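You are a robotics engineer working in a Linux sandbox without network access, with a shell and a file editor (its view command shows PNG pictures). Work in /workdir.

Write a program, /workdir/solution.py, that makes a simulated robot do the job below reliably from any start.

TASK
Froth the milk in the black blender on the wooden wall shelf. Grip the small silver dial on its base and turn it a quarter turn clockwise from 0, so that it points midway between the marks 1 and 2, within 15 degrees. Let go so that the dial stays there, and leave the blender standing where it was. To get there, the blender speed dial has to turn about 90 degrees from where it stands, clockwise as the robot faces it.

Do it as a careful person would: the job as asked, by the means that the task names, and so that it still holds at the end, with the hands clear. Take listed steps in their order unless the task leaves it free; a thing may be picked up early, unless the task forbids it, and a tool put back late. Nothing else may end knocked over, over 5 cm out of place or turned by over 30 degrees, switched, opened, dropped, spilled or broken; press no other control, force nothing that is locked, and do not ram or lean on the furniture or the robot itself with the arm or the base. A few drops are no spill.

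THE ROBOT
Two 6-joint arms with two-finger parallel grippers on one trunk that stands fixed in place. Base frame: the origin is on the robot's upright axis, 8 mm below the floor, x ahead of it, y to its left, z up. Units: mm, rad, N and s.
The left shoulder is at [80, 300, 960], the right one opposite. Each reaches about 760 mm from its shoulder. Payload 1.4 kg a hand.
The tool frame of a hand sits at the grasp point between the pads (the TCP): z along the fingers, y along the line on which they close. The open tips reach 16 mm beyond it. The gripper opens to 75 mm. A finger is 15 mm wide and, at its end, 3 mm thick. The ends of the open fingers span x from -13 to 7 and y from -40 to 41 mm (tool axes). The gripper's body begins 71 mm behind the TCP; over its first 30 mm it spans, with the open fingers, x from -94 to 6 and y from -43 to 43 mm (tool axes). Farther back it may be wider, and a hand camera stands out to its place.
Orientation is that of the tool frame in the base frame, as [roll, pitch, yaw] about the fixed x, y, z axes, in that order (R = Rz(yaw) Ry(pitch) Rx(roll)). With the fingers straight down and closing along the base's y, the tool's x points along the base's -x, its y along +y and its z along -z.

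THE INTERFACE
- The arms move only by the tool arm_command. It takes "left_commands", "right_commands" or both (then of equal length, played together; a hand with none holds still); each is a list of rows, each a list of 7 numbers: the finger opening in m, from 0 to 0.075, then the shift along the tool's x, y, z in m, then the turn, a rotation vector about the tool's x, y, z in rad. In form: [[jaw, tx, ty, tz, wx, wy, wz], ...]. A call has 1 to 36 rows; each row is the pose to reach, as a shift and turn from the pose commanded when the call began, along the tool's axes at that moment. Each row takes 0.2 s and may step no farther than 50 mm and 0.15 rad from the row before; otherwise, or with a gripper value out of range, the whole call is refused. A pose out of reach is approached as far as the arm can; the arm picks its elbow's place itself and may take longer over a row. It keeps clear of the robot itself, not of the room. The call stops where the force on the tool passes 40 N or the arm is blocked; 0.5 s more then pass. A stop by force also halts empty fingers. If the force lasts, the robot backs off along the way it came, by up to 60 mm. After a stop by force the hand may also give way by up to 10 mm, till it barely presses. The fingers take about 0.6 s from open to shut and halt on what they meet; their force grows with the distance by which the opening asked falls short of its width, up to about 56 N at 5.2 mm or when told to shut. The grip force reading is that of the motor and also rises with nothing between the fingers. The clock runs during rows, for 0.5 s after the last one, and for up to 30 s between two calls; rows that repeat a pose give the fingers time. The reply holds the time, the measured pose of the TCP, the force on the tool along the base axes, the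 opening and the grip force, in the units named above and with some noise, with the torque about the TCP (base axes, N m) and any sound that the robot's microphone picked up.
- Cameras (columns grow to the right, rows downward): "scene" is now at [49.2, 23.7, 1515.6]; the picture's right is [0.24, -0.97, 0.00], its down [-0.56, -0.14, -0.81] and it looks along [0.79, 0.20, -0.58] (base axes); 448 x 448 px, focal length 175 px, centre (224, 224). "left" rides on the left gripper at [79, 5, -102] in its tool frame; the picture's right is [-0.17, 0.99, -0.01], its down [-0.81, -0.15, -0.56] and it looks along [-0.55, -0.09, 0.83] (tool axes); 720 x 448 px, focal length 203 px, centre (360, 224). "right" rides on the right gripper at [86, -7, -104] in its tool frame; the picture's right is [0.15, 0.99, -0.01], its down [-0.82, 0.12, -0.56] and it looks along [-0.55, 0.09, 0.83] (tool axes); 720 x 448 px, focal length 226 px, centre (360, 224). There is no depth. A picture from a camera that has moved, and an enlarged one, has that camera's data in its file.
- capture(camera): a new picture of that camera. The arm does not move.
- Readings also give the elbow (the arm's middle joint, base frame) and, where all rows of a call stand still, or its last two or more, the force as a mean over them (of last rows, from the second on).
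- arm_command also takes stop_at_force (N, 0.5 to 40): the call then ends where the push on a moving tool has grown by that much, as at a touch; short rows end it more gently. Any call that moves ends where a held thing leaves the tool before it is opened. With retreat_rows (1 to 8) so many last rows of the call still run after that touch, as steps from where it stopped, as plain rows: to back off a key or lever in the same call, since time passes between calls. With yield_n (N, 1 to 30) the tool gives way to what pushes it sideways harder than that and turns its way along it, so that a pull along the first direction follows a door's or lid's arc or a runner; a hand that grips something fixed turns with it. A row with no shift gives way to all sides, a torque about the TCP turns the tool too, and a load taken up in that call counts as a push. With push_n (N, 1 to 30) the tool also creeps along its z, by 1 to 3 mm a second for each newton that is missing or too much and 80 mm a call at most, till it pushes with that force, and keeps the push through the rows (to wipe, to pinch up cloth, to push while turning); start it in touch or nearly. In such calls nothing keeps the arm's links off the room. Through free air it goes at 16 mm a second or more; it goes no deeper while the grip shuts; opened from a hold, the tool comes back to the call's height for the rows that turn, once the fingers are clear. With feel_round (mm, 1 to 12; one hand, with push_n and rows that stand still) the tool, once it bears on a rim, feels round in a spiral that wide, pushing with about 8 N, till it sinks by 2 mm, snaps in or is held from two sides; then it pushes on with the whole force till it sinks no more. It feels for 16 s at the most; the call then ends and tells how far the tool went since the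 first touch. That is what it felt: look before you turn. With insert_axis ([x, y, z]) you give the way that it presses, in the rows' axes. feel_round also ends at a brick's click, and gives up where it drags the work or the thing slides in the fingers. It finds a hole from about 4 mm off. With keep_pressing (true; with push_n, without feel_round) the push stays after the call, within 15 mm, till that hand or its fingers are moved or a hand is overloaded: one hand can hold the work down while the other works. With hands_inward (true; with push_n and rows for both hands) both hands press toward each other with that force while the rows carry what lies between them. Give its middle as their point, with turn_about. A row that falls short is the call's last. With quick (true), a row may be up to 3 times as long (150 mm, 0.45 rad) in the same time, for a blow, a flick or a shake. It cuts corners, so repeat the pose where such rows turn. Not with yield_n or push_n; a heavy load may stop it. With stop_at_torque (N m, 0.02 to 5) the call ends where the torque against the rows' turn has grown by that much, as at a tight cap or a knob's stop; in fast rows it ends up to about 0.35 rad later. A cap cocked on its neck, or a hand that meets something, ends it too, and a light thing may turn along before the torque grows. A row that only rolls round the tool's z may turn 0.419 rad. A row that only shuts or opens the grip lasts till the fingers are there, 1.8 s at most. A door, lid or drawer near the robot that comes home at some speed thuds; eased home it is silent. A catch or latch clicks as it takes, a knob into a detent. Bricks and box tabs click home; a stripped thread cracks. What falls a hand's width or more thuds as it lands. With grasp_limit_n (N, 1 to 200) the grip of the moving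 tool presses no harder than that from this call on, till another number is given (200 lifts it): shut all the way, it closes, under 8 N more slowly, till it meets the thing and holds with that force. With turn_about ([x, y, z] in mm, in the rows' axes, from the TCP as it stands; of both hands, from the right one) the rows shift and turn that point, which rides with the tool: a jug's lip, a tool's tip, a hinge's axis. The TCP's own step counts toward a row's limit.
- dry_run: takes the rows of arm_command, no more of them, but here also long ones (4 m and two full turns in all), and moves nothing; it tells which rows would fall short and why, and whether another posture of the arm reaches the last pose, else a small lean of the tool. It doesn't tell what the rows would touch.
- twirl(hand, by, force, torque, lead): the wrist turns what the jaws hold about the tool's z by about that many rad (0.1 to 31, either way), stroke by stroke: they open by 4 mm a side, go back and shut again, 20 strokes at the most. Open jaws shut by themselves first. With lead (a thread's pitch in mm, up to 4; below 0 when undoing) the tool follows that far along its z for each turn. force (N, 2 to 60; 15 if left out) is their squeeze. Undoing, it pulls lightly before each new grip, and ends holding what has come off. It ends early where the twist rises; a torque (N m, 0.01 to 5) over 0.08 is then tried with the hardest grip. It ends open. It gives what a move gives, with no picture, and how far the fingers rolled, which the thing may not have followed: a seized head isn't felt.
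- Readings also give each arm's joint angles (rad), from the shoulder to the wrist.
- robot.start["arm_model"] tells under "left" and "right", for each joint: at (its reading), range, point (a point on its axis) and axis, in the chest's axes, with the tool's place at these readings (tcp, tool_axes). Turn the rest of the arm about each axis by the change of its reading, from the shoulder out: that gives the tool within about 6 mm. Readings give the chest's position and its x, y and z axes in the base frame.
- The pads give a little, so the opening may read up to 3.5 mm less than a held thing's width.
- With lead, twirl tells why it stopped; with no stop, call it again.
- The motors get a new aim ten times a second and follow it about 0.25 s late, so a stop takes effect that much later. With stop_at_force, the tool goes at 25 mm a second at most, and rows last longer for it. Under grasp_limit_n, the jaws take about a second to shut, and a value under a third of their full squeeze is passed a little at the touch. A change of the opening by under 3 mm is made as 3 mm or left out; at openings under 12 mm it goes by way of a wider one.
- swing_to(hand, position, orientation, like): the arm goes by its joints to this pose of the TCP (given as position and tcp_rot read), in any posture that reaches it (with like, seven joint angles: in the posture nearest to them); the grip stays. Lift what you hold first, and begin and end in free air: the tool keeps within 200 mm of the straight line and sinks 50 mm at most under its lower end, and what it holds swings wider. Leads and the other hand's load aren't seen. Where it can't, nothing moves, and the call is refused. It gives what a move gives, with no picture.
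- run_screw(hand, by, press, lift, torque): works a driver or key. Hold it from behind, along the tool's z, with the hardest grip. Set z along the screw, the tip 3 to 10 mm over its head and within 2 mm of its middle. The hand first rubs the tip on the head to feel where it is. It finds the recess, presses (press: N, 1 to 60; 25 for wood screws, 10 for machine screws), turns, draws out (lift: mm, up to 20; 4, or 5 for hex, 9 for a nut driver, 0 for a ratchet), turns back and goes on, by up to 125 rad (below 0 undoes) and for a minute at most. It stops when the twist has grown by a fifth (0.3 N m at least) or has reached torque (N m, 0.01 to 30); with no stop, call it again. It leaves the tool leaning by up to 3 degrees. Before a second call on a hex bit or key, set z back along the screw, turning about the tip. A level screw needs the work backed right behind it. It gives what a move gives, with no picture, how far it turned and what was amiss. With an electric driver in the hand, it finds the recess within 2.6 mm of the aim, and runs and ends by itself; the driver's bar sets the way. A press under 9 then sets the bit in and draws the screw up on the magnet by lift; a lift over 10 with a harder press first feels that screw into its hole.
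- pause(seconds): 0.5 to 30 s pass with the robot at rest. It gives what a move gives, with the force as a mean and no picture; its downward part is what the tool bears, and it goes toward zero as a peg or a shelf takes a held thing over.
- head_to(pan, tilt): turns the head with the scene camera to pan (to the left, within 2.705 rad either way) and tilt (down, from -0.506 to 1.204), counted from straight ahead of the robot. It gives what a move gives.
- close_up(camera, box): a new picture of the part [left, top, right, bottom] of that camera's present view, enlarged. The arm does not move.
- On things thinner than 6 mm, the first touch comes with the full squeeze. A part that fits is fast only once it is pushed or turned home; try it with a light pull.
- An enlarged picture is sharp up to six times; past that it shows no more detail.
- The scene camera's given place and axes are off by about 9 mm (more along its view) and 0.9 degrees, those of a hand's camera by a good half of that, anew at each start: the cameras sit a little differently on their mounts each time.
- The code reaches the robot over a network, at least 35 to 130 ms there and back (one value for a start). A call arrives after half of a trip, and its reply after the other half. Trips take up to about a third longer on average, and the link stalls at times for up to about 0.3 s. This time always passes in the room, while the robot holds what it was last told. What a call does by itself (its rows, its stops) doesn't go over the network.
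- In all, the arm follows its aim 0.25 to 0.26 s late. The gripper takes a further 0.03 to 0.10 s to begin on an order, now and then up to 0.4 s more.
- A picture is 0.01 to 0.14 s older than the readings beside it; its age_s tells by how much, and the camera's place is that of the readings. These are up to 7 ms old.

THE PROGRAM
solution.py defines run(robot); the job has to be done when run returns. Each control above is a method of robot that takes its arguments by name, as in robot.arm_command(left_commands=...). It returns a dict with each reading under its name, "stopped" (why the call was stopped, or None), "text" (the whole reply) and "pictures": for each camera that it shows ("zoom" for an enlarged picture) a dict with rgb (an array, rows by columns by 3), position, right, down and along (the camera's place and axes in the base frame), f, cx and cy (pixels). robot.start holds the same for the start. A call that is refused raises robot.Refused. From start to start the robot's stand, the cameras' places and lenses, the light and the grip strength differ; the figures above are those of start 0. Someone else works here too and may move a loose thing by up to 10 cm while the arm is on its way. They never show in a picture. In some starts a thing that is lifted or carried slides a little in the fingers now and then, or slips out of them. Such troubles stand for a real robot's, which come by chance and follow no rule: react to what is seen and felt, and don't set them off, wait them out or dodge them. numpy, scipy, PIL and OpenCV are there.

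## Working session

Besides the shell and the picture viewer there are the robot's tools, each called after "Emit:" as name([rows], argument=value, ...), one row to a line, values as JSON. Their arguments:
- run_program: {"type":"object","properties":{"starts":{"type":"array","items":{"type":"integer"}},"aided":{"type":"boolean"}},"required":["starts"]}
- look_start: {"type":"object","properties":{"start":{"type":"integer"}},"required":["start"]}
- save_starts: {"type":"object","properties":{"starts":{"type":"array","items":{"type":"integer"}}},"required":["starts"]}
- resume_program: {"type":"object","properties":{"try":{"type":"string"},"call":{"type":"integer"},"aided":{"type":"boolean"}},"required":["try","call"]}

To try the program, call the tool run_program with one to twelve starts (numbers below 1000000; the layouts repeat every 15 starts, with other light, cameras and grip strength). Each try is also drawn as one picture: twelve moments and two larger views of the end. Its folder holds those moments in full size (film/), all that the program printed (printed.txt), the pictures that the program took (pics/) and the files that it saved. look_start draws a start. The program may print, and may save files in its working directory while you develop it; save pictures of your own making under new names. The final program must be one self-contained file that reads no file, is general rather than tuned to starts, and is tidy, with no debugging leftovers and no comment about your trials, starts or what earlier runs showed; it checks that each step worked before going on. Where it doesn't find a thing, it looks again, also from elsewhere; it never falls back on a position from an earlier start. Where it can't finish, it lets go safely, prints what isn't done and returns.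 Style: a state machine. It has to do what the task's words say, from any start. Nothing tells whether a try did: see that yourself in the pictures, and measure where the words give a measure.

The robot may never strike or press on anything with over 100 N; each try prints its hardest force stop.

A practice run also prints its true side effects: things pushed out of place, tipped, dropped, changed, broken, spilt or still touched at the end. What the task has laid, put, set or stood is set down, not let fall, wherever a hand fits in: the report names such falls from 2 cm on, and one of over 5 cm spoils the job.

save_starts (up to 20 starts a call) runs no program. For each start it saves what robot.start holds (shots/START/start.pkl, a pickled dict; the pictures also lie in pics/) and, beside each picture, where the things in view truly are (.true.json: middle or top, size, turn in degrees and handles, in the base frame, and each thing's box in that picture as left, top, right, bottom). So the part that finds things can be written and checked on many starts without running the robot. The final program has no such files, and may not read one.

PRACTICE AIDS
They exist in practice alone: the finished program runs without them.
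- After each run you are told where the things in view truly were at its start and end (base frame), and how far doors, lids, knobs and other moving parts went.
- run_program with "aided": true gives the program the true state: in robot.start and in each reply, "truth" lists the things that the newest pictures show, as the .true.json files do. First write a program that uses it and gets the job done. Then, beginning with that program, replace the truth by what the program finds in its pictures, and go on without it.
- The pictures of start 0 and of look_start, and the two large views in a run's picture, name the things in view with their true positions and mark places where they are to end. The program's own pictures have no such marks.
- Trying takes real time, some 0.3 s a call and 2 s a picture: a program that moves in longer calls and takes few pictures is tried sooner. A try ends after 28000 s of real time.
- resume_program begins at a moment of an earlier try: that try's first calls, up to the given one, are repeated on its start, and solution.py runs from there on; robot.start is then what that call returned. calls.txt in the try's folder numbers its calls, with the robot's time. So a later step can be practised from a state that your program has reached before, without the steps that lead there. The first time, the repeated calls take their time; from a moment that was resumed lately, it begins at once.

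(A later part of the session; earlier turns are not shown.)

```bash
cd /workdir; cat > solution.py <<'E'
import numpy as np, pickle
from scipy.spatial.transform import Rotation as Rot
np.set_printoptions(precision=2,suppress=True)
def frame(z,roll=0):
    z=np.array(z,float); z/=np.linalg.norm(z)
    x=np.array([0,0,-1.]); x-=z*(x@z); x/=np.linalg.norm(x)
    return np.c_[x,np.cross(z,x),z]@Rot.from_rotvec([0,0,roll]).as_matrix()
def proj(pic,P):
    d=np.array(P)-pic['position']; z=d@pic['along']
    return np.array([pic['cx']+pic['f']*(d@pic['right'])/z,pic['cy']+pic['f']*(d@pic['down'])/z])
def run(robot):
    S={'r':robot.start}; log=[]
    def pose():
        r=S['r']; return np.array(r['left_position']),Rot.from_euler('xyz',r['left_tcp_rot']).as_matrix()
    def move(p,R,jaw=0.075):
        p0,R0=pose(); t=R0.T@(p-p0); w=Rot.from_matrix(R0.T@R).as_rotvec()
        n=int(max(np.linalg.norm(t)/25,np.linalg.norm(w)/0.1))+1
        rows=[[jaw,*(t*k/n/1000),*(w*k/n)] for k in range(1,n+1)]
        rows+=rows[-1:]
        S['r']=robot.arm_command(left_commands=rows)
        print('want',p,'got',pose()[0],np.degrees(Rot.from_matrix(pose()[1].T@R).as_rotvec()),S['r']['stopped'],S['r']['left_contact_force'],list(S['r']['pictures']))
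    tr=robot.start['truth']; print(type(tr))
    things=tr if isinstance(tr,list) else tr['things']
    d=[x for x in things if x['name']=='blender speed dial'][0]
    D=np.array(d['centre']); ax=np.array(d['axis'])
    r=robot.head_to(pan=0.25,tilt=0.42); print(r['text'],list(r['pictures']))
    r=robot.capture(camera='scene'); pic=r['pictures']['scene']; log.append(r)
    u,v=proj(pic,D)
    log.append(robot.close_up(camera='scene',box=[int(u-37),int(v-37),int(u+37),int(v+37)]))
    log.append(robot.close_up(camera='scene',box=[124,104,324,304]))
    move(np.array([320,290,930.]),frame([0.4,0,-1]))
    R=frame(ax)
    move(D-200*R[:,2],R)
    print(S['r']['text'])
    for back in (200,120,60,40):
        move(D-back*R[:,2],R)
        r=robot.capture(camera='left'); pic=r['pictures']['left']; log.append(r)
        u,v=proj(pic,D)
        log.append(robot.close_up(camera='left',box=[int(u-75),int(v-75),int(u+75),int(v+75)]))
    print(log[-1]['text'])
    move(D-120*R[:,2],R,0.0)
    log.append(robot.capture(camera='left'))
    log.append(robot.close_up(camera='scene',box=[124,154,324,354]))
    pickle.dump(log,open('log.pkl','wb'))
E
```

```text
(no output)
```

Emit:
run_program(starts=[0], aided=true)

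```text
start 0: the program ran to its end; ended at 14 s after 21 calls; force stops 0; side effects: none; picture: runs/002_start0/film.png
truly, at the start (base frame, mm): blender speed dial middle [562.0, 168.0, 1222.0], turned to 0.0 degrees (shut 0.0, open 120.0); air fryer timer dial middle [414.0, -263.0, 958.0], turned to 0.0 degrees (shut 0.0, open 270.0); air fryer temperature dial middle [403.0, -174.0, 958.0], turned to 0.0 degrees (shut 0.0, open 270.0); air fryer basket middle [460.0, -212.0, 829.0], slid to 0.0 (shut 0.0, open 125.0); air fryer middle [522.0, -204.0, 884.0], turned -83.0 degrees; black chocolate jug middle [573.0, 331.0, 1197.0], turned -145.0 degrees; steel tray middle [629.0, -191.0, 749.0], turned -83.0 degrees; checked cloth middle [449.0, -10.0, 688.0], its own corners [[434.0, 36.0, 634.0], [434.0, -57.0, 630.0], [470.0, -54.0, 634.0], [475.0, 43.0, 632.0]], 27% lying open; tall steel cup middle [605.0, 5.0, 762.0], turned 7.0 degrees; blender middle [654.0, 179.0, 1213.0], turned -83.0 degrees; air fryer plug middle [774.0, 83.0, 928.0], turned -83.0 degrees; right sink door middle [415.0, 539.0, 525.0], turned to 0.0 degrees (shut 0.0, open 54.0); kettle switch middle [642.0, -284.0, 1176.0], turned to 0.0 degrees (shut 0.0, open 14.0)
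truly, at the end (base frame, mm): blender speed dial middle [562.0, 168.0, 1222.0], turned to 0.0 degrees (shut 0.0, open 120.0); air fryer timer dial middle [414.0, -263.0, 958.0], turned to 0.0 degrees (shut 0.0, open 270.0); air fryer temperature dial middle [403.0, -174.0, 958.0], turned to 0.0 degrees (shut 0.0, open 270.0); air fryer basket middle [460.0, -212.0, 829.0], slid to 0.0 (shut 0.0, open 125.0); blender middle [654.0, 179.0, 1213.0], turned -83.0 degrees; black chocolate jug middle [573.0, 331.0, 1197.0], turned -145.0 degrees; air fryer middle [522.0, -204.0, 884.0], turned -83.0 degrees; blender jug middle [657.0, 154.0, 1391.0], turned -83.0 degrees; cream measuring jug middle [632.0, -46.0, 1180.0], turned -118.0 degrees; blender plug middle [767.0, 143.0, 1228.0], turned -83.0 degrees; blender lid middle [653.0, 179.0, 1500.0], turned -83.0 degrees; steel tray middle [629.0, -191.0, 749.0], turned -83.0 degrees; checked cloth middle [449.0, -10.0, 688.0], its own corners [[434.0, 36.0, 634.0], [434.0, -57.0, 630.0], [470.0, -54.0, 634.0], [475.0, 43.0, 632.0]], 27% lying open; kettle base middle [703.0, -191.0, 1149.0], turned -63.0 degrees; air fryer plug middle [774.0, 83.0, 928.0], turned -83.0 degrees; kettle switch middle [642.0, -284.0, 1176.0], turned to 0.0 degrees (shut 0.0, open 14.0)
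truly, parts that move: blender speed dial turns from 0 (shut) to 120 (open) degrees: 0 at the start, 0 to 0 on the way, 0 at the end; air fryer timer dial turns from 0 (shut) to 270 (open) degrees: 0 at the start, 0 to 0 on the way, 0 at the end; air fryer temperature dial turns from 0 (shut) to 270 (open) degrees: 0 at the start, 0 to 0 on the way, 0 at the end; air fryer basket slides from 0 (shut) to 125 (open) mm: 0 at the start, 0 to 0 on the way, 0 at the end; right sink door turns from 0 (shut) to 54 (open) degrees: 0 at the start, 0 to 0 on the way, 0 at the end; kettle switch turns from 0 (shut) to 14 (open) degrees: 0 at the start, 0 to 0 on the way, 0 at the end; kettle lid turns from 0 (shut) to 82 (open) degrees: -0 at the start, -0 to -0 on the way, -0 at the end
<class 'list'>
time: 1.2
left_position: [396.8, 300.3, 885.9]
left_tcp_rot: [3.137, 0.0, 3.134]
left_contact_force: [-0.2, 0.7, 0.8]
left_ft_torque: [0.01, 0.0, 0.02]
left_width: 74.9
left_grasp_force: 0.0
left_joint angles: [0.002, 0.464, 0.0, 1.627, 1.049, 1.576, -0.005]
left_elbow: [198.0, 300.0, 1195.8]
right_position: [306.8, -302.0, 884.7]
right_tcp_rot: [-3.138, 0.007, 3.141]
right_contact_force: [0.9, -0.2, 0.4]
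right_ft_torque: [-0.01, -0.05, 0.0]
right_width: 74.9
right_grasp_force: 0.0
right_joint angles: [-0.005, 0.138, 0.0, 2.065, 0.932, 1.574, -0.005]
right_elbow: [116.1, -300.1, 1221.0]
chest position: [0.1, -0.1, 960.1]
chest axes: [[1.0, 0.0, 0.0], [0.0, 1.0, 0.0], [0.0, 0.0, 1.0]]
head pan, tilt: [0.248, 0.419] []
want [320. 290. 930.] got [320.4 290.9 930.2] [-0.11 -0.32 -0.19] None [1.8, -0.2, 1.0] []
want [ 363.7   143.96 1232.02] got [ 361.3  143.6 1230.3] [0.13 0.2  0.21] None [0.0, 1.3, -1.4] []
time: 6.5
left_position: [361.3, 143.6, 1230.3]
left_tcp_rot: [-3.067, 1.524, -2.944]
left_contact_force: [0.0, 1.3, -1.4]
left_ft_torque: [-0.03, 0.05, -0.04]
left_width: 74.9
left_grasp_force: 0.1
left_joint angles: [0.904, -0.414, 0.0, 1.871, 0.204, 2.597, 0.082]
left_elbow: [6.9, 367.9, 1202.0]
right_position: [306.8, -302.0, 884.7]
right_tcp_rot: [-3.138, 0.007, 3.141]
right_contact_force: [0.0, 0.0, -0.1]
right_ft_torque: [-0.01, 0.0, -0.01]
right_width: 74.9
right_grasp_force: 0.1
right_joint angles: [-0.005, 0.138, 0.0, 2.065, 0.932, 1.574, -0.005]
right_elbow: [116.1, -300.1, 1221.0]
left joints allow a turn about the tool's z of: [2.094, -1.92]
chest position: [0.1, -0.1, 960.1]
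chest axes: [[1.0, 0.0, 0.0], [0.0, 1.0, 0.0], [0.0, 0.0, 1.0]]
head pan, tilt: [0.248, 0.419]
want [ 363.7   143.96 1232.02] got [ 363.8  142.7 1231.1] [ 0.21  0.08 -0.06] None [-1.2, 0.3, -2.1] []
want [ 443.02  153.58 1228.01] got [ 441.3  154.9 1225.8] [ 0.26 -0.39 -0.55] None [-3.0, 1.1, -3.3] []
want [ 502.51  160.79 1225.  ] got [ 502.1  159.6 1228.4] [ 0.02 -0.1   0.07] None [-3.5, 2.2, -3.8] []
want [ 522.34  163.19 1224.  ] got [ 522.8  163.3 1222.6] [ 0.02 -0.21  0.11] None [-3.6, 1.1, -3.4] []
2.99 times; it has an f, cx and cy of its own
want [ 443.02  153.58 1228.01] got [ 447.8  153.6 1231.1] [-0.34  1.13  0.69] None [3.0, -0.3, 2.6] []
```

```bash
cd /workdir; ls -R runs/002_start0; cat runs/002_start0/calls.txt
```

```text
runs/002_start0:
calls.txt
film
film.png
log.pkl
pics
printed.txt
solution.py

runs/002_start0/film:
00_0s.png
01_0s.png
02_1s.png
03_1s.png
04_1s.png
05_7s.png
06_7s.png
07_12s.png
08_12s.png
09_12s.png
10_14s.png
11_14s.png

runs/002_start0/pics:
000_left.json
000_left.png
000_right.json
000_right.png
000_scene.json
000_scene.png
002_scene.json
002_scene.png
003_zoom.json
003_zoom.png
004_zoom.json
004_zoom.png
009_left.json
009_left.png
010_zoom.json
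010_zoom.png
012_left.json
012_left.png
013_zoom.json
013_zoom.png
015_left.json
015_left.png
016_zoom.json
016_zoom.png
019_left.json
019_left.png
020_zoom.json
020_zoom.png
022_left.json
022_left.png
023_zoom.json
023_zoom.png
1 1.2 s head_to
2 1.2 s capture
3 1.3 s close_up
4 1.4 s close_up
5 3.0 s arm_command
6 6.5 s arm_command
7 7.5 s arm_command
8 7.6 s capture
9 7.6 s close_up
10 9.2 s arm_command
11 9.3 s capture
12 9.3 s close_up
13 10.7 s arm_command
14 10.8 s capture
15 10.8 s close_up
16 11.8 s arm_command
17 11.9 s capture
18 12.0 s close_up
19 13.5 s arm_command
20 13.6 s capture
21 13.7 s close_up
```

View /workdir/runs/002_start0/film.png

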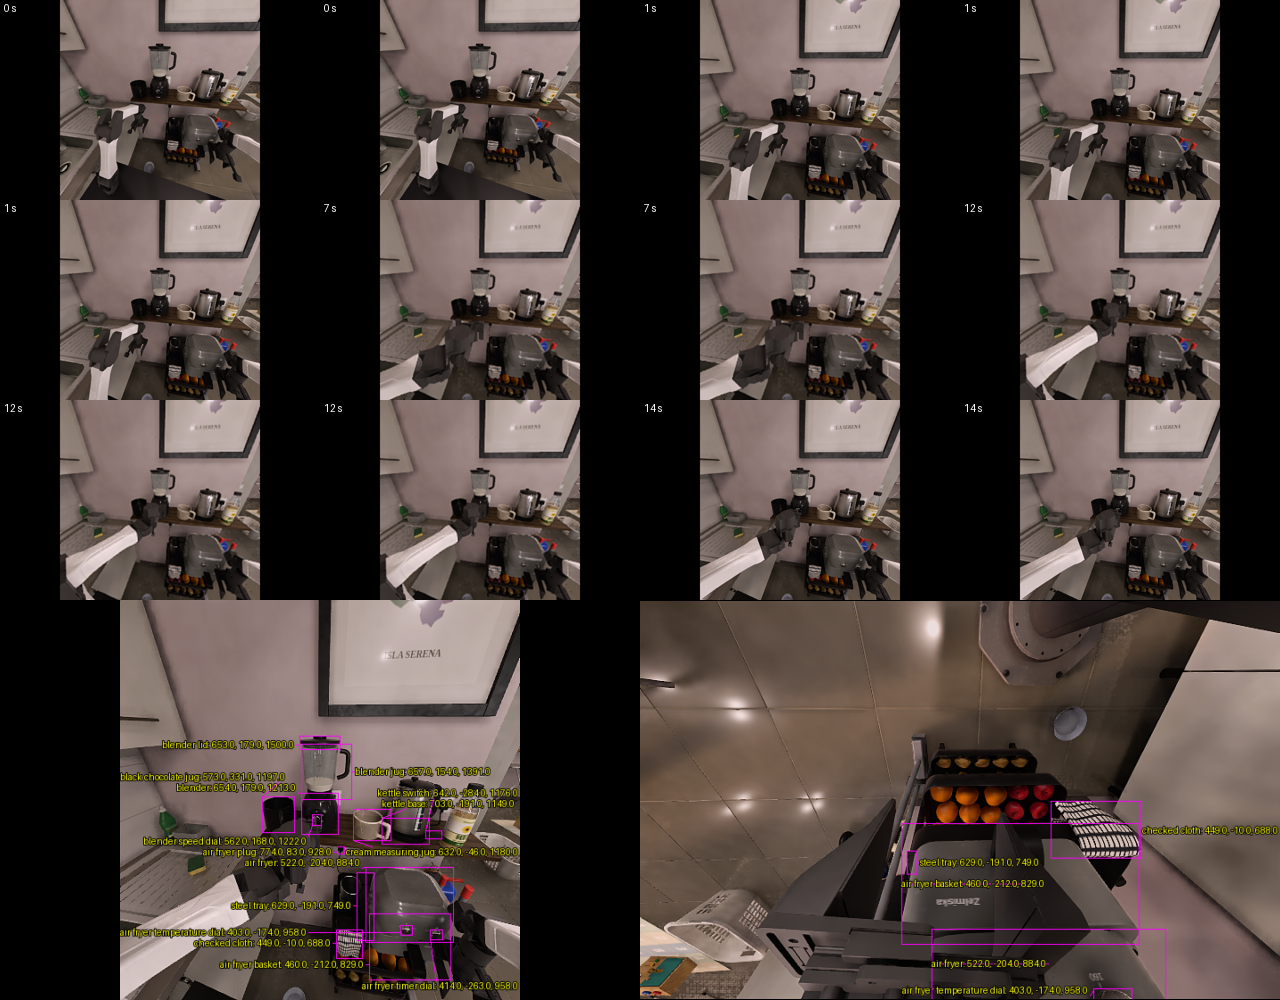

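```bash
cd /workdir; python3 -c "
import pickle,numpy as np
from PIL import Image
L=pickle.load(open('runs/002_start0/log.pkl','rb'))
P=[list(r['pictures'].values())[0] for r in L]
for p in P: print({k:(v if k!='rgb' else v.shape) for k,v in p.items()})
Image.fromarray(np.hstack([P[i]['rgb'] for i in (1,2,12)])).save('pics/a.png')
Image.fromarray(np.vstack([np.hstack([P[i]['rgb'],P[i+1]['rgb']]) for i in (3,5,7,9)])).save('pics/b.png')
Image.fromarray(P[11]['rgb']).save('pics/c.png')
"
```

```text
{'position': array([  54.8,   25.6, 1536. ]), 'right': array([ 0.2457, -0.9693,  0.    ]), 'down': array([-0.3948, -0.1001, -0.9133]), 'along': array([ 0.8853,  0.2244, -0.4073]), 'f': 175.4, 'cx': 224.0, 'cy': 224.0, 'age_s': 0.067, 'rgb': (448, 448, 3)}
{'position': array([  54.8,   25.6, 1536. ]), 'right': array([ 0.2457, -0.9693,  0.    ]), 'down': array([-0.3948, -0.1001, -0.9133]), 'along': array([ 0.8853,  0.2244, -0.4073]), 'f': 1062.1, 'cx': 248.2, 'cy': 102.9, 'age_s': 0.07, 'rgb': (448, 448, 3)}
{'position': array([  54.8,   25.6, 1536. ]), 'right': array([ 0.2457, -0.9693,  0.    ]), 'down': array([-0.3948, -0.1001, -0.9133]), 'along': array([ 0.8853,  0.2244, -0.4073]), 'f': 393.0, 'cx': 224.0, 'cy': 268.8, 'age_s': 0.073, 'rgb': (448, 448, 3)}
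{'position': array([ 257.6,  134.8, 1154.3]), 'right': array([-0.1238,  0.9773,  0.1723]), 'down': array([-0.4973, -0.2114,  0.8414]), 'along': array([0.8587, 0.0184, 0.5122]), 'f': 203.0, 'cx': 360.0, 'cy': 224.0, 'age_s': 0.093, 'rgb': (448, 720, 3)}
{'position': array([ 257.6,  134.8, 1154.3]), 'right': array([-0.1239,  0.9773,  0.1723]), 'down': array([-0.4973, -0.2114,  0.8414]), 'along': array([0.8587, 0.0185, 0.5122]), 'f': 606.3, 'cx': 348.1, 'cy': 433.1, 'age_s': 0.063, 'rgb': (448, 720, 3)}
{'position': array([ 334.5,  147.4, 1150.3]), 'right': array([-0.1238,  0.9758,  0.1805]), 'down': array([-0.4891, -0.2182,  0.8444]), 'along': array([0.8634, 0.0163, 0.5043]), 'f': 203.0, 'cx': 360.0, 'cy': 224.0, 'age_s': 0.061, 'rgb': (448, 720, 3)}
{'position': array([ 334.5,  147.4, 1150.3]), 'right': array([-0.1238,  0.9758,  0.1805]), 'down': array([-0.4891, -0.2182,  0.8444]), 'along': array([0.8634, 0.0163, 0.5043]), 'f': 606.3, 'cx': 348.1, 'cy': 370.3, 'age_s': 0.074, 'rgb': (448, 720, 3)}
{'position': array([ 395.8,  151.9, 1151.8]), 'right': array([-0.1202,  0.9781,  0.1697]), 'down': array([-0.4958, -0.2072,  0.8434]), 'along': array([0.8601, 0.0171, 0.5098]), 'f': 203.0, 'cx': 360.0, 'cy': 224.0, 'age_s': 0.082, 'rgb': (448, 720, 3)}
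{'position': array([ 395.8,  151.9, 1151.8]), 'right': array([-0.1201,  0.9781,  0.1697]), 'down': array([-0.4958, -0.2072,  0.8434]), 'along': array([0.8601, 0.0171, 0.5098]), 'f': 606.3, 'cx': 336.1, 'cy': 316.6, 'age_s': 0.075, 'rgb': (448, 720, 3)}
{'position': array([ 416.3,  155.2, 1146.9]), 'right': array([-0.1199,  0.9783,  0.169 ]), 'down': array([-0.4943, -0.2065,  0.8444]), 'along': array([0.861 , 0.0177, 0.5083]), 'f': 203.0, 'cx': 360.0, 'cy': 224.0, 'age_s': 0.092, 'rgb': (448, 720, 3)}
{'position': array([ 416.3,  155.2, 1146.9]), 'right': array([-0.1199,  0.9783,  0.169 ]), 'down': array([-0.4943, -0.2065,  0.8444]), 'along': array([0.861 , 0.0177, 0.5083]), 'f': 606.3, 'cx': 333.1, 'cy': 265.8, 'age_s': 0.062, 'rgb': (448, 720, 3)}
{'position': array([ 342.9,  145.5, 1152.4]), 'right': array([-0.1194,  0.9801,  0.1587]), 'down': array([-0.5155, -0.1978,  0.8338]), 'along': array([0.8485, 0.0178, 0.5289]), 'f': 203.0, 'cx': 360.0, 'cy': 224.0, 'age_s': 0.069, 'rgb': (448, 720, 3)}
{'position': array([  54.8,   25.6, 1536. ]), 'right': array([ 0.2457, -0.9693,  0.    ]), 'down': array([-0.3948, -0.1001, -0.9133]), 'along': array([ 0.8853,  0.2244, -0.4073]), 'f': 393.0, 'cx': 224.0, 'cy': 156.8, 'age_s': 0.092, 'rgb': (448, 448, 3)}
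```

View /workdir/pics/a.png

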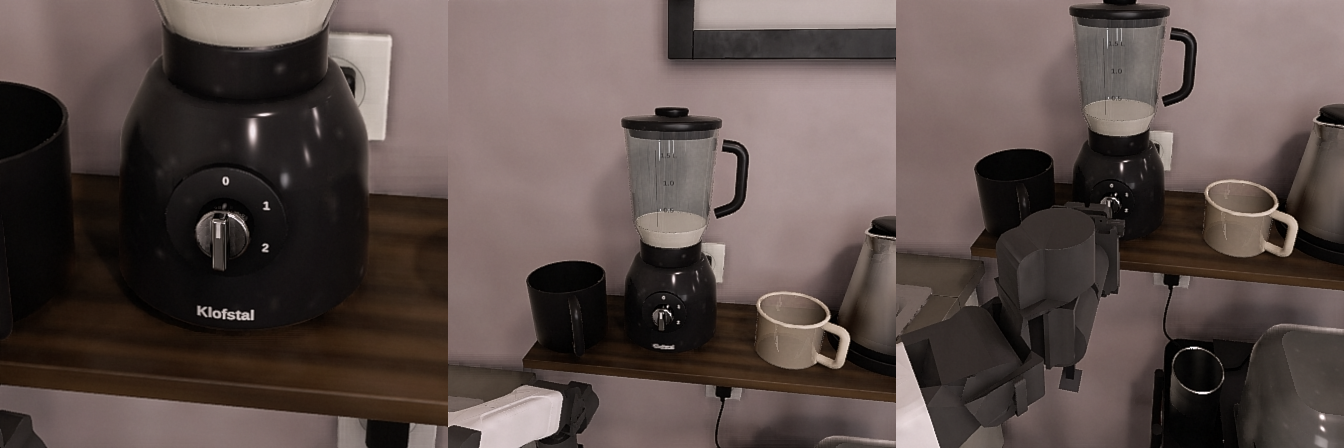

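View /workdir/pics/b.png

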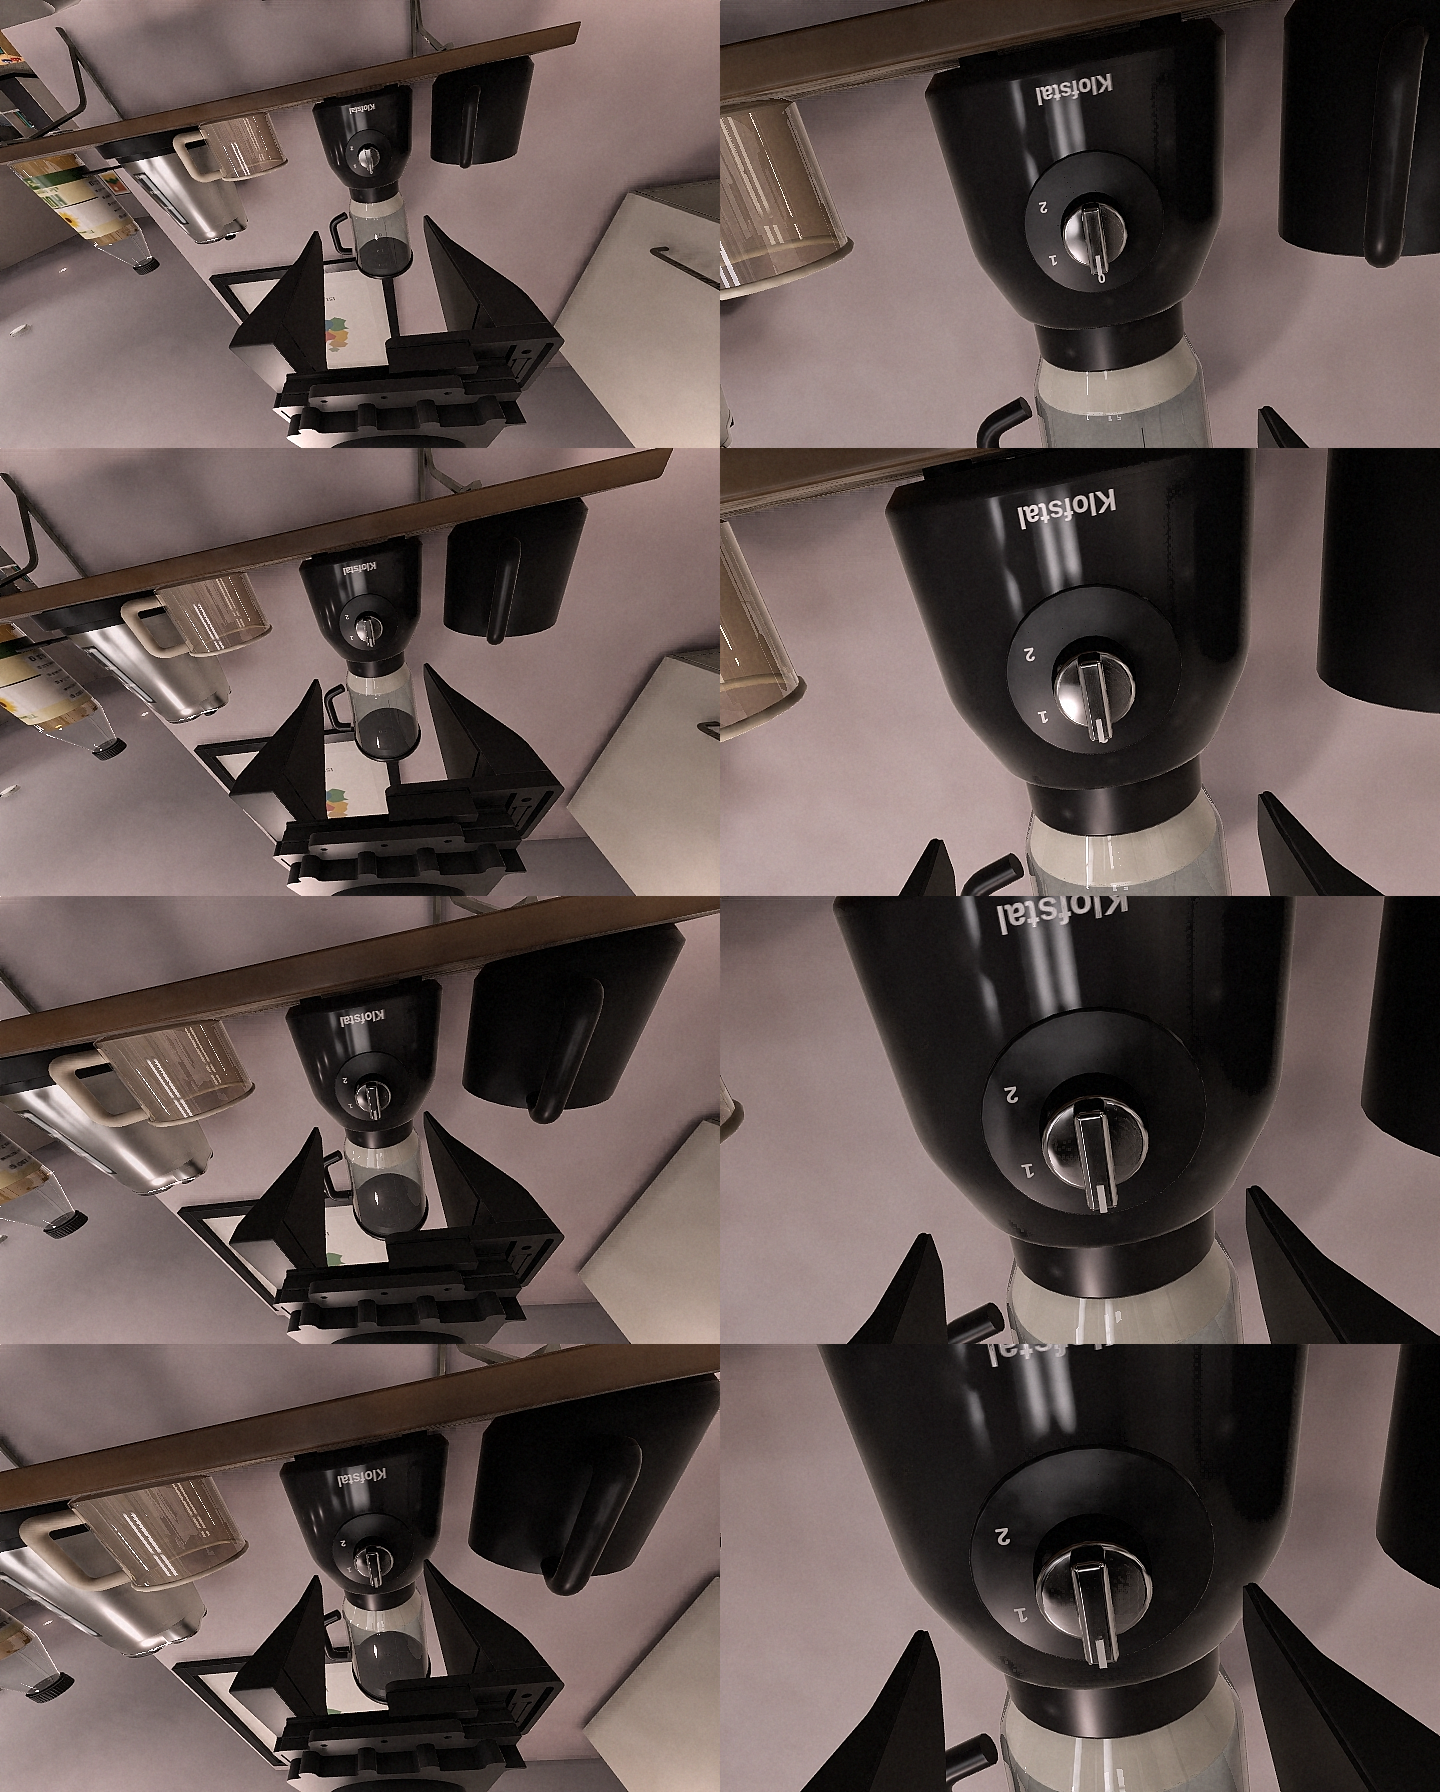

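View /workdir/pics/c.png

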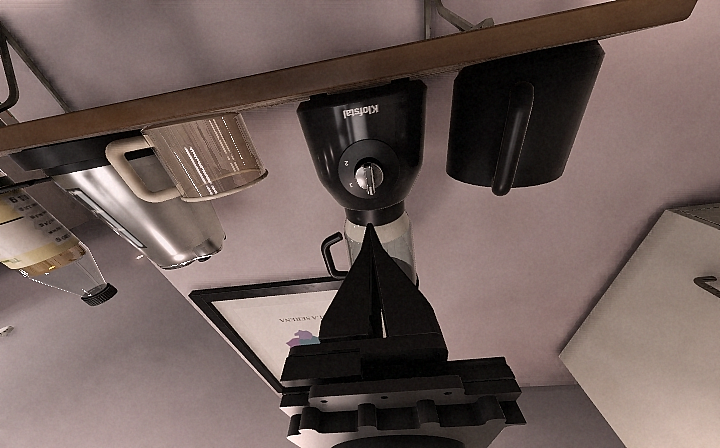

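```bash
cd /workdir; python3 -c "
import json,pickle,numpy as np
from scipy.spatial.transform import Rotation as Rot
np.set_printoptions(precision=2,suppress=True)
from collections import defaultdict
S=defaultdict(list)
for s in range(20):
    t=json.load(open(f'shots/{s}/pics/000_scene.true.json'))['things']
    for x in t:
        if 'size' in x: S[x['name']].append(tuple(x['size']))
    d=pickle.load(open(f'shots/{s}/start.pkl','rb'))
    R=Rot.from_euler('xyz',d['left_tcp_rot']).as_matrix(); p=d['pictures']['left']
    T={x['name']:x for x in t}
    dl=T['blender speed dial']; a=np.array(dl['axis']); yaw=np.arctan2(a[1],a[0]); Rz=Rot.from_euler('z',yaw).as_matrix()
    j=T.get('black chocolate jug')
    print(s,R.T@(p['position']-d['left_position']),R.T@p['along'],R.T@p['right'],p['f'],d['pictures']['scene']['f'], j and Rz.T@(np.array(j['handles'][0])-dl['centre']))
for k,v in S.items(): print(k,set(v))
"
cat > solution.py <<'E'
import numpy as np, pickle
from scipy.spatial.transform import Rotation as Rot
np.set_printoptions(precision=2,suppress=True)
def frame(z,roll=0):
    z=np.array(z,float); z/=np.linalg.norm(z)
    x=np.array([0,0,-1.]); x-=z*(x@z); x/=np.linalg.norm(x)
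    return np.c_[x,np.cross(z,x),z]@Rot.from_rotvec([0,0,roll]).as_matrix()
def proj(pic,P):
    d=np.array(P)-pic['position']; z=d@pic['along']
    return np.array([pic['cx']+pic['f']*(d@pic['right'])/z,pic['cy']+pic['f']*(d@pic['down'])/z]).T
def run(robot):
    S={'r':robot.start}; log=[]
    def pose():
        r=S['r']; return np.array(r['left_position']),Rot.from_euler('xyz',r['left_tcp_rot']).as_matrix()
    def move(p,R,jaw=0.075):
        p0,R0=pose(); t=R0.T@(p-p0); w=Rot.from_matrix(R0.T@R).as_rotvec()
        n=int(max(np.linalg.norm(t)/25,np.linalg.norm(w)/0.1))+1
        rows=[[jaw,*(t*k/n/1000),*(w*k/n)] for k in range(1,n+1)]
        rows+=rows[-1:]*3
        S['r']=robot.arm_command(left_commands=rows)
        print('want',p,'got',pose()[0],np.degrees(Rot.from_matrix(pose()[1].T@R).as_rotvec()),S['r']['stopped'],S['r']['left_contact_force'])
    p,R=pose(); c=robot.start['pictures']['left']
    mount={k:R.T@c[k] for k in('right','down','along')}; cpos=R.T@(c['position']-p)
    def cam():
        p,R=pose(); return dict({k:R@v for k,v in mount.items()},position=p+R@cpos,f=c['f'],cx=c['cx'],cy=c['cy'])
    def zoom(tag,P,camera='left',cm=None):
        uv=proj(cm or cam(),P); W=720 if camera=='left' else 448
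        b=[max(0,int(uv[:,0].min())),max(0,int(uv[:,1].min())),min(W,int(uv[:,0].max())),min(448,int(uv[:,1].max()))]
        r=robot.close_up(camera=camera,box=b); r['tag']=tag; log.append(r)
    d=[x for x in robot.start['truth'] if x['name']=='blender speed dial'][0]
    D=np.array(d['centre']); ax=np.array(d['axis']); F=frame(ax)
    face=np.array([D+F@[x,y,10] for x in(-50,75) for y in(-45,45)])
    robot.head_to(pan=0.25,tilt=0.42)
    r=robot.capture(camera='scene'); sc=r['pictures']['scene']; r['tag']='scene'; log.append(r)
    zoom('scene_zoom',face,'scene',sc)
    move(np.array([320,290,930.]),frame([0.4,0,-1]))
    move(D-200*F[:,2],F)
    for jaw in (.075,.04,.025,0):
        move(*pose(),jaw); p,R=pose()
        zoom('tips',np.array([p+R@[x,y,10] for x in(-25,25) for y in(-jaw*500-15,jaw*500+15)]))
    for az,el,dist in ((0,0,190),(0,0,160),(20,0,175),(-30,0,175),(-45,0,185),(0,25,175),(0,45,190),(0,-20,190)):
        # camera on a sphere round the dial
        v=Rot.from_euler('z',az,degrees=True).as_matrix()@F@Rot.from_euler('y',el,degrees=True).as_matrix()
        R=v@Rot.from_euler('y',15,degrees=True).as_matrix()
        move(D-dist*v[:,2]-R@cpos,R)
        zoom('view',face)
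        zoom('viewz',np.array([D+F@[x,y,5] for x in(-42,32) for y in(-40,40)]))
    for back in (60,30):
        move(D-back*F[:,2],F); zoom('view',face)
    move(D-150*F[:,2],F)
    pickle.dump(log,open('log.pkl','wb'))
E
```

```text
0 [  81.84    5.05 -102.18] [-0.55 -0.09  0.83] [-0.17  0.99 -0.01] 203.0 175.4 [-38.42 123.52 -17.  ]
1 [  79.59    8.92 -101.05] [-0.57 -0.09  0.81] [-0.14  0.99  0.01] 202.2 167.5 [-40.62 207.34 -19.  ]
2 [  80.71    6.23 -104.1 ] [-0.65 -0.03  0.76] [-0.02  1.    0.02] 188.1 230.0 [-56.44 194.73 -18.  ]
3 [  83.49   10.61 -101.41] [-0.56 -0.04  0.83] [-0.06  1.    0.  ] 191.4 214.5 [-26. 150. -25.]
4 [  87.88    5.25 -105.12] [-0.62 -0.03  0.78] [-0.1   0.99 -0.04] 227.3 224.7 [ 22.43 142.47 -22.  ]
5 [  80.45   11.85 -104.  ] [-0.64 -0.07  0.77] [-0.17  0.98 -0.06] 201.2 178.4 [-62.72 176.96 -20.  ]
6 [  79.54    3.72 -102.1 ] [-0.64 -0.06  0.77] [-0.07  1.    0.02] 215.3 187.6 [  8.19 104.76 -18.  ]
7 [  88.59    3.82 -102.22] [-0.59 -0.08  0.8 ] [-0.05  1.    0.06] 197.0 198.5 [ -3.   220.42 -20.  ]
8 [  83.84   11.29 -102.06] [-0.63 -0.11  0.77] [-0.06  0.99  0.09] 190.4 182.2 [-35.04 103.65 -18.  ]
9 [  79.43   11.5  -103.67] [-0.62 -0.07  0.78] [-0.02  1.    0.07] 193.6 219.0 [-62.27 131.46 -20.  ]
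10 [  89.69    1.51 -102.22] [-0.54 -0.11  0.83] [-0.13  0.99  0.05] 223.3 228.0 [ 18.35 111.5  -19.  ]
11 [  85.55   13.41 -104.28] [-0.59 -0.03  0.8 ] [-0.14  0.99 -0.06] 203.0 188.0 [-49.83 217.51 -20.  ]
12 [  80.5     8.25 -100.34] [-0.58 -0.1   0.81] [-0.12  0.99  0.04] 213.1 168.5 [-40.83 216.95 -18.  ]
13 [  86.57    8.95 -106.03] [-0.63 -0.05  0.78] [-0.15  0.99 -0.05] 220.7 174.4 [-50.27 173.51 -21.  ]
14 [  86.29    5.93 -101.62] [-0.58  0.01  0.81] [0.01 1.   0.  ] 201.7 177.6 [ 26.98 217.39 -18.  ]
15 [  83.12    9.1  -101.43] [-0.67 -0.07  0.74] [-0.05  1.    0.05] 199.9 203.0 [-38.42 123.52 -17.  ]
16 [  81.78   10.93 -103.55] [-0.59 -0.07  0.81] [-0.14  0.99 -0.02] 228.4 189.1 [-40.62 207.34 -19.  ]
17 [  82.31    4.05 -105.81] [-0.56 -0.07  0.82] [-0.16  0.99 -0.02] 199.8 180.0 [-56.44 194.73 -18.  ]
18 [  85.27    9.03 -100.38] [-0.56 -0.01  0.83] [-0.1   0.99 -0.05] 214.4 167.4 [-26. 150. -25.]
19 [  88.6    12.93 -103.7 ] [-0.62 -0.13  0.77] [-0.21  0.98 -0.01] 188.2 205.3 [ 22.43 142.47 -22.  ]
air fryer {(250.0, 215.0, 270.0)}
black chocolate jug {(166.0, 116.0, 111.0), (169.0, 118.0, 114.0), (155.0, 108.0, 105.0), (173.0, 121.0, 116.0), (174.0, 121.0, 117.0), (171.0, 119.0, 115.0), (175.0, 122.0, 118.0), (172.0, 120.0, 115.0), (165.0, 115.0, 111.0), (176.0, 123.0, 119.0), (170.0, 118.0, 114.0), (167.0, 117.0, 112.0)}
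steel tray {(290.0, 336.0, 2.0)}
tall steel cup {(89.0, 85.0, 165.0), (97.0, 93.0, 165.0), (92.0, 88.0, 174.0), (89.0, 85.0, 177.0), (92.0, 88.0, 164.0), (86.0, 82.0, 170.0), (89.0, 85.0, 180.0), (88.0, 84.0, 178.0), (90.0, 86.0, 180.0), (86.0, 83.0, 179.0), (86.0, 82.0, 160.0), (98.0, 94.0, 162.0), (94.0, 90.0, 168.0), (100.0, 95.0, 180.0), (86.0, 83.0, 169.0)}
blender {(170.0, 170.0, 150.0)}
air fryer plug {(36.0, 40.0, 43.0)}
sunflower oil bottle {(75.0, 75.0, 252.0), (69.0, 69.0, 234.0)}
kettle base {(179.0, 179.0, 23.0)}
quilted pot holder {(18.0, 158.0, 332.0)}
```

Emit:
run_program(starts=[11,3], aided=true)

```text
start 11: the program ran to its end; ended at 29 s after 42 calls; force stops 0; side effects: none; picture: runs/003_start11/film.png
truly, at the start (base frame, mm): blender speed dial middle [636.0, 103.0, 1220.0], turned to 0.0 degrees (shut 0.0, open 120.0); air fryer timer dial middle [440.0, -309.0, 955.0], turned to 0.0 degrees (shut 0.0, open 270.0); air fryer temperature dial middle [439.0, -219.0, 955.0], turned to 0.0 degrees (shut 0.0, open 270.0); air fryer basket middle [491.0, -263.0, 826.0], slid to 0.0 (shut 0.0, open 125.0); air fryer middle [554.0, -263.0, 882.0], turned -90.0 degrees; checked cloth middle [504.0, -62.0, 685.0], its own corners [[494.0, -14.0, 631.0], [483.0, -107.0, 627.0], [519.0, -107.0, 631.0], [535.0, -11.0, 629.0]], 27% lying open; steel tray middle [662.0, -262.0, 746.0], turned -90.0 degrees; black chocolate jug middle [647.0, 277.0, 1192.0], turned 146.0 degrees; right sink door middle [533.0, 488.0, 522.0], turned to 0.0 degrees (shut 0.0, open 54.0); sponge middle [538.0, 717.0, 919.0]; tall steel cup middle [660.0, -64.0, 753.0], turned 0.0 degrees
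truly, at the end (base frame, mm): blender speed dial middle [636.0, 103.0, 1220.0], turned to 0.0 degrees (shut 0.0, open 120.0); air fryer timer dial middle [440.0, -309.0, 955.0], turned to 0.0 degrees (shut 0.0, open 270.0); air fryer temperature dial middle [439.0, -219.0, 955.0], turned to 0.0 degrees (shut 0.0, open 270.0); air fryer basket middle [491.0, -263.0, 826.0], slid to 0.0 (shut 0.0, open 125.0); blender middle [729.0, 103.0, 1211.0], turned -90.0 degrees; black chocolate jug middle [647.0, 277.0, 1192.0], turned 146.0 degrees; air fryer middle [554.0, -263.0, 882.0], turned -90.0 degrees; cream measuring jug middle [662.0, -86.0, 1177.0], turned -163.0 degrees; blender jug middle [729.0, 78.0, 1388.0], turned -90.0 degrees; blender lid middle [728.0, 103.0, 1498.0], turned -90.0 degrees; checked cloth middle [504.0, -62.0, 685.0], its own corners [[494.0, -14.0, 631.0], [483.0, -107.0, 627.0], [519.0, -107.0, 631.0], [535.0, -11.0, 629.0]], 27% lying open; steel tray middle [662.0, -262.0, 746.0], turned -90.0 degrees; tall steel cup middle [660.0, -64.0, 753.0], turned 0.0 degrees
truly, parts that move: blender speed dial turns from 0 (shut) to 120 (open) degrees: 0 at the start, 0 to 0 on the way, 0 at the end; air fryer timer dial turns from 0 (shut) to 270 (open) degrees: 0 at the start, 0 to 0 on the way, 0 at the end; air fryer temperature dial turns from 0 (shut) to 270 (open) degrees: 0 at the start, 0 to 0 on the way, 0 at the end; air fryer basket slides from 0 (shut) to 125 (open) mm: 0 at the start, 0 to 0 on the way, 0 at the end; right sink door turns from 0 (shut) to 54 (open) degrees: 0 at the start, 0 to 0 on the way, 0 at the end; kettle lid turns from 0 (shut) to 82 (open) degrees: -0 at the start, -0 to -0 on the way, -0 at the end
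want [320. 290. 930.] got [322.  290.3 931.7] [-0.05 -0.32 -0.19] None [2.5, 1.3, 1.7]
want [ 436.26  101.   1229.99] got [ 432.   104.5 1227.5] [0.34 0.07 0.11] None [0.1, 1.3, 0.5]
want [ 432.   104.5 1227.5] got [ 432.   104.5 1227.5] [0. 0. 0.] None [-1.7, 0.9, -0.7]
want [ 432.   104.5 1227.5] got [ 431.8  104.6 1227.5] [ 0.   -0.12 -0.07] None [-1.6, 1.6, -2.5]
want [ 431.8  104.6 1227.5] got [ 432.1  104.5 1228.8] [-0.11  0.34  0.01] None [1.3, 0.4, 0.4]
want [ 432.1  104.5 1228.8] got [ 432.1  104.5 1228.8] [ 0.06 -0.06  0.01] None [0.5, 1.3, -0.5]
want [ 571.87   88.95 1278.93] got [ 539.8   90.  1275.7] [-0.18  3.95  0.03] None [-3.6, 1.4, -3.2]
want [ 601.83   89.25 1277.43] got [ 542.7   91.1 1274.1] [-0.18  3.89  0.04] None [-0.8, 0.2, 0.9]
want [ 594.57   73.12 1278.18] got [ 544.8   89.3 1268.3] [-19.22   3.28  -5.89] None [0.9, -1.2, 0.8]
want [ 586.48  115.54 1278.18] got [ 557.2   98.5 1270.5] [19.51  2.32  6.19] None [-3.8, 0.6, -2.8]
want [ 584.28  134.92 1278.68] got [ 562.7  109.4 1273.7] [24.25  2.16  7.4 ] None [-3.2, 0.4, -0.5]
want [ 616.05   89.39 1293.56] got [ 562.3  109.6 1274.6] [-17.25  27.01  -9.57] None [-2.1, 0.8, -0.9]
want [ 632.36   89.55 1307.12] got [ 562.3  109.6 1274.6] [-15.62  46.81 -12.65] None [-2.7, 1.1, -1.1]
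want [ 555.59   88.78 1253.4 ] got [ 560.7   88.5 1243.1] [-0.53 -1.54 -0.67] None [4.4, -1.4, 4.3]
want [ 576.08  102.4  1223.  ] got [ 571.2  103.6 1231.6] [ 0.34  1.16 -0.04] None [-3.7, 1.9, -3.0]
want [ 606.04  102.7  1221.5 ] got [ 605.2  102.7 1220.5] [-0.17  0.18 -0.04] None [-4.7, 2.1, -4.5]
want [ 486.19  101.5  1227.49] got [ 491.8  102.3 1225.4] [-0.22 -0.44 -0.28] None [3.2, -2.3, 3.2]

start 3: the program ran to its end; ended at 34 s after 42 calls; force stops 0; side effects: none; picture: runs/003_start3/film.png
truly, at the start (base frame, mm): blender speed dial middle [559.0, 165.0, 1205.0], turned to 0.0 degrees (shut 0.0, open 120.0); air fryer timer dial middle [360.0, -244.0, 941.0], turned to 0.0 degrees (shut 0.0, open 270.0); air fryer basket middle [412.0, -200.0, 812.0], slid to 0.0 (shut 0.0, open 125.0); air fryer middle [474.0, -200.0, 867.0], turned -90.0 degrees; air fryer temperature dial middle [360.0, -154.0, 941.0], turned to 0.0 degrees (shut 0.0, open 270.0); steel tray middle [582.0, -200.0, 732.0], turned -90.0 degrees; black chocolate jug middle [602.0, 326.0, 1173.0], turned -170.0 degrees; kettle switch middle [584.0, -293.0, 1159.0], turned to 0.0 degrees (shut 0.0, open 14.0); checked cloth middle [426.0, 2.0, 671.0], its own corners [[416.0, 50.0, 617.0], [405.0, -43.0, 613.0], [441.0, -43.0, 617.0], [458.0, 52.0, 615.0]], 27% lying open; tall steel cup middle [582.0, -2.0, 737.0], turned 0.0 degrees; sunflower oil bottle middle [608.0, -374.0, 1247.0], turned -25.0 degrees; kettle base middle [656.0, -208.0, 1132.0], turned -70.0 degrees; blender middle [652.0, 165.0, 1196.0], turned -90.0 degrees; quilted pot holder middle [741.0, -454.0, 695.0], turned 0.0 degrees; kettle base cord middle [723.0, -361.0, 1135.0];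 air fryer plug middle [760.0, 55.0, 911.0], turned -90.0 degrees
truly, at the end (base frame, mm): blender speed dial middle [559.0, 165.0, 1205.0], turned to 0.0 degrees (shut 0.0, open 120.0); air fryer timer dial middle [360.0, -244.0, 941.0], turned to 0.0 degrees (shut 0.0, open 270.0); air fryer basket middle [412.0, -200.0, 812.0], slid to 0.0 (shut 0.0, open 125.0); air fryer middle [474.0, -200.0, 867.0], turned -90.0 degrees; blender middle [652.0, 165.0, 1196.0], turned -90.0 degrees; black chocolate jug middle [602.0, 326.0, 1173.0], turned -170.0 degrees; air fryer temperature dial middle [360.0, -154.0, 941.0], turned to 0.0 degrees (shut 0.0, open 270.0); blender jug middle [652.0, 140.0, 1374.0], turned -90.0 degrees; cream measuring jug middle [619.0, -45.0, 1164.0], turned -159.0 degrees; steel tray middle [582.0, -200.0, 732.0], turned -90.0 degrees; blender cord middle [744.0, 137.0, 1136.0]; blender plug middle [760.0, 115.0, 1211.0], turned -90.0 degrees; kettle switch middle [584.0, -293.0, 1159.0], turned to 0.0 degrees (shut 0.0, open 14.0); blender lid middle [652.0, 165.0, 1484.0], turned -90.0 degrees; sunflower oil bottle middle [608.0, -374.0, 1247.0], turned -25.0 degrees; kettle base middle [656.0, -208.0, 1132.0], turned -70.0 degrees
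truly, parts that move: blender speed dial turns from 0 (shut) to 120 (open) degrees: 0 at the start, 0 to 0 on the way, 0 at the end; air fryer timer dial turns from 0 (shut) to 270 (open) degrees: 0 at the start, 0 to 0 on the way, 0 at the end; air fryer basket slides from 0 (shut) to 125 (open) mm: 0 at the start, 0 to 0 on the way, 0 at the end; air fryer temperature dial turns from 0 (shut) to 270 (open) degrees: 0 at the start, 0 to 0 on the way, 0 at the end; kettle switch turns from 0 (shut) to 14 (open) degrees: 0 at the start, 0 to 0 on the way, 0 at the end; kettle lid turns from 0 (shut) to 82 (open) degrees: -0 at the start, -0 to -0 on the way, -0 at the end
want [320. 290. 930.] got [319.6 289.9 929.5] [-0.28 -0.6  -0.19] None [2.1, 1.3, 2.3]
want [ 359.25  165.   1214.99] got [ 356.   166.6 1211.4] [ 0.29  0.07 -0.19] None [-0.7, 1.8, -2.2]
want [ 356.   166.6 1211.4] got [ 356.   166.6 1211.4] [0. 0. 0.] None [-0.6, 2.7, -1.8]
want [ 356.   166.6 1211.4] got [ 356.   166.7 1211.6] [ 0.01  0.02 -0.22] None [0.4, 1.2, -0.2]
want [ 356.   166.7 1211.6] got [ 356.7  166.6 1212.5] [0.05 0.26 0.26] None [0.0, 0.4, 0.1]
want [ 356.7  166.6 1212.5] got [ 356.4  166.8 1212. ] [ 0.06 -0.16 -0.14] None [-0.7, 1.3, -1.4]
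want [ 491.37  154.39 1262.85] got [ 489.9  152.9 1269.6] [-0.37  1.03 -0.18] None [-3.6, 1.4, -6.4]
want [ 521.33  154.39 1261.35] got [ 521.7  152.9 1261.2] [ 0.22 -0.05  0.45] None [0.0, -1.1, 1.2]
want [ 513.15  137.02 1262.1 ] got [ 514.6  141.2 1257.5] [-2.06 -0.51 -1.07] None [-1.9, 1.3, 0.1]
want [ 508.1   182.14 1262.1 ] got [ 506.1  180.9 1263.3] [0.44 0.46 0.24] None [-2.2, 0.3, -3.8]
want [ 507.21  201.79 1262.6 ] got [ 507.5  202.  1263.3] [ 0.15  0.06 -0.06] None [-0.8, 0.5, -1.7]
want [ 535.41  154.39 1279.  ] got [ 514.8  192.6 1265.1] [-30.38  18.53 -18.42] None [-4.2, 1.2, -4.3]
want [ 552.08  154.39 1293.73] got [ 513.8  193.  1267.5] [-27.09  38.2  -23.84] None [-1.4, 0.5, -2.6]
want [ 475.66  154.39 1236.23] got [ 478.   151.4 1231. ] [ 0.06 -1.75  0.05] None [3.1, -0.6, 3.1]
want [ 499.07  165.   1208.  ] got [ 495.7  166.6 1213.7] [0.11 1.27 0.08] None [-1.9, 0.5, -0.2]
want [ 529.04  165.   1206.5 ] got [ 527.8  164.6 1202.1] [ 0.3  -0.54 -0.43] None [-3.8, 0.8, -2.6]
want [ 409.19  165.   1212.49] got [ 415.1  163.9 1215.3] [-0.24  0.55  0.61] None [2.7, -0.6, 2.5]
```

```bash
cd /workdir; python3 -c "
import pickle,numpy as np,cv2
from PIL import Image
for s in (3,11):
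  L=pickle.load(open(f'runs/003_start{s}/log.pkl','rb'))
  P=[list(r['pictures'].values())[0] for r in L]
  print([(i,r['tag'],p['f']) for i,(r,p) in enumerate(zip(L,P))])
  Image.fromarray(np.vstack([np.hstack([P[i]['rgb'],P[i+1]['rgb']]) for i in (2,4)])).save(f'pics/tips{s}.png')
  Image.fromarray(cv2.resize(np.vstack([np.hstack([P[j]['rgb'] for j in range(i,i+3)]) for i in range(6,24,3)]),None,fx=.75,fy=.75,interpolation=cv2.INTER_AREA)).save(f'pics/views{s}.png')
"
```

```text
[(0, 'scene', 214.5), (1, 'scene_zoom', 2344.1), (2, 'tips', 861.3), (3, 'tips', 1300.1), (4, 'tips', 1453.3), (5, 'tips', 1478.4), (6, 'view', 560.4), (7, 'viewz', 974.4), (8, 'view', 487.2), (9, 'viewz', 849.0), (10, 'view', 522.8), (11, 'viewz', 932.0), (12, 'view', 471.1), (13, 'viewz', 866.1), (14, 'view', 468.6), (15, 'viewz', 866.1), (16, 'view', 495.6), (17, 'viewz', 875.0), (18, 'view', 490.0), (19, 'viewz', 875.0), (20, 'view', 579.4), (21, 'viewz', 1099.3), (22, 'view', 621.4), (23, 'view', 587.3)]
[(0, 'scene', 188.0), (1, 'scene_zoom', 2405.9), (2, 'tips', 891.4), (3, 'tips', 1281.1), (4, 'tips', 1337.6), (5, 'tips', 1467.1), (6, 'view', 598.4), (7, 'viewz', 1022.0), (8, 'view', 594.5), (9, 'viewz', 1022.0), (10, 'view', 602.4), (11, 'viewz', 1022.0), (12, 'view', 558.0), (13, 'viewz', 978.1), (14, 'view', 522.8), (15, 'viewz', 937.7), (16, 'view', 522.8), (17, 'viewz', 928.2), (18, 'view', 522.8), (19, 'viewz', 928.2), (20, 'view', 535.1), (21, 'viewz', 988.7), (22, 'view', 579.4), (23, 'view', 544.7)]
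```

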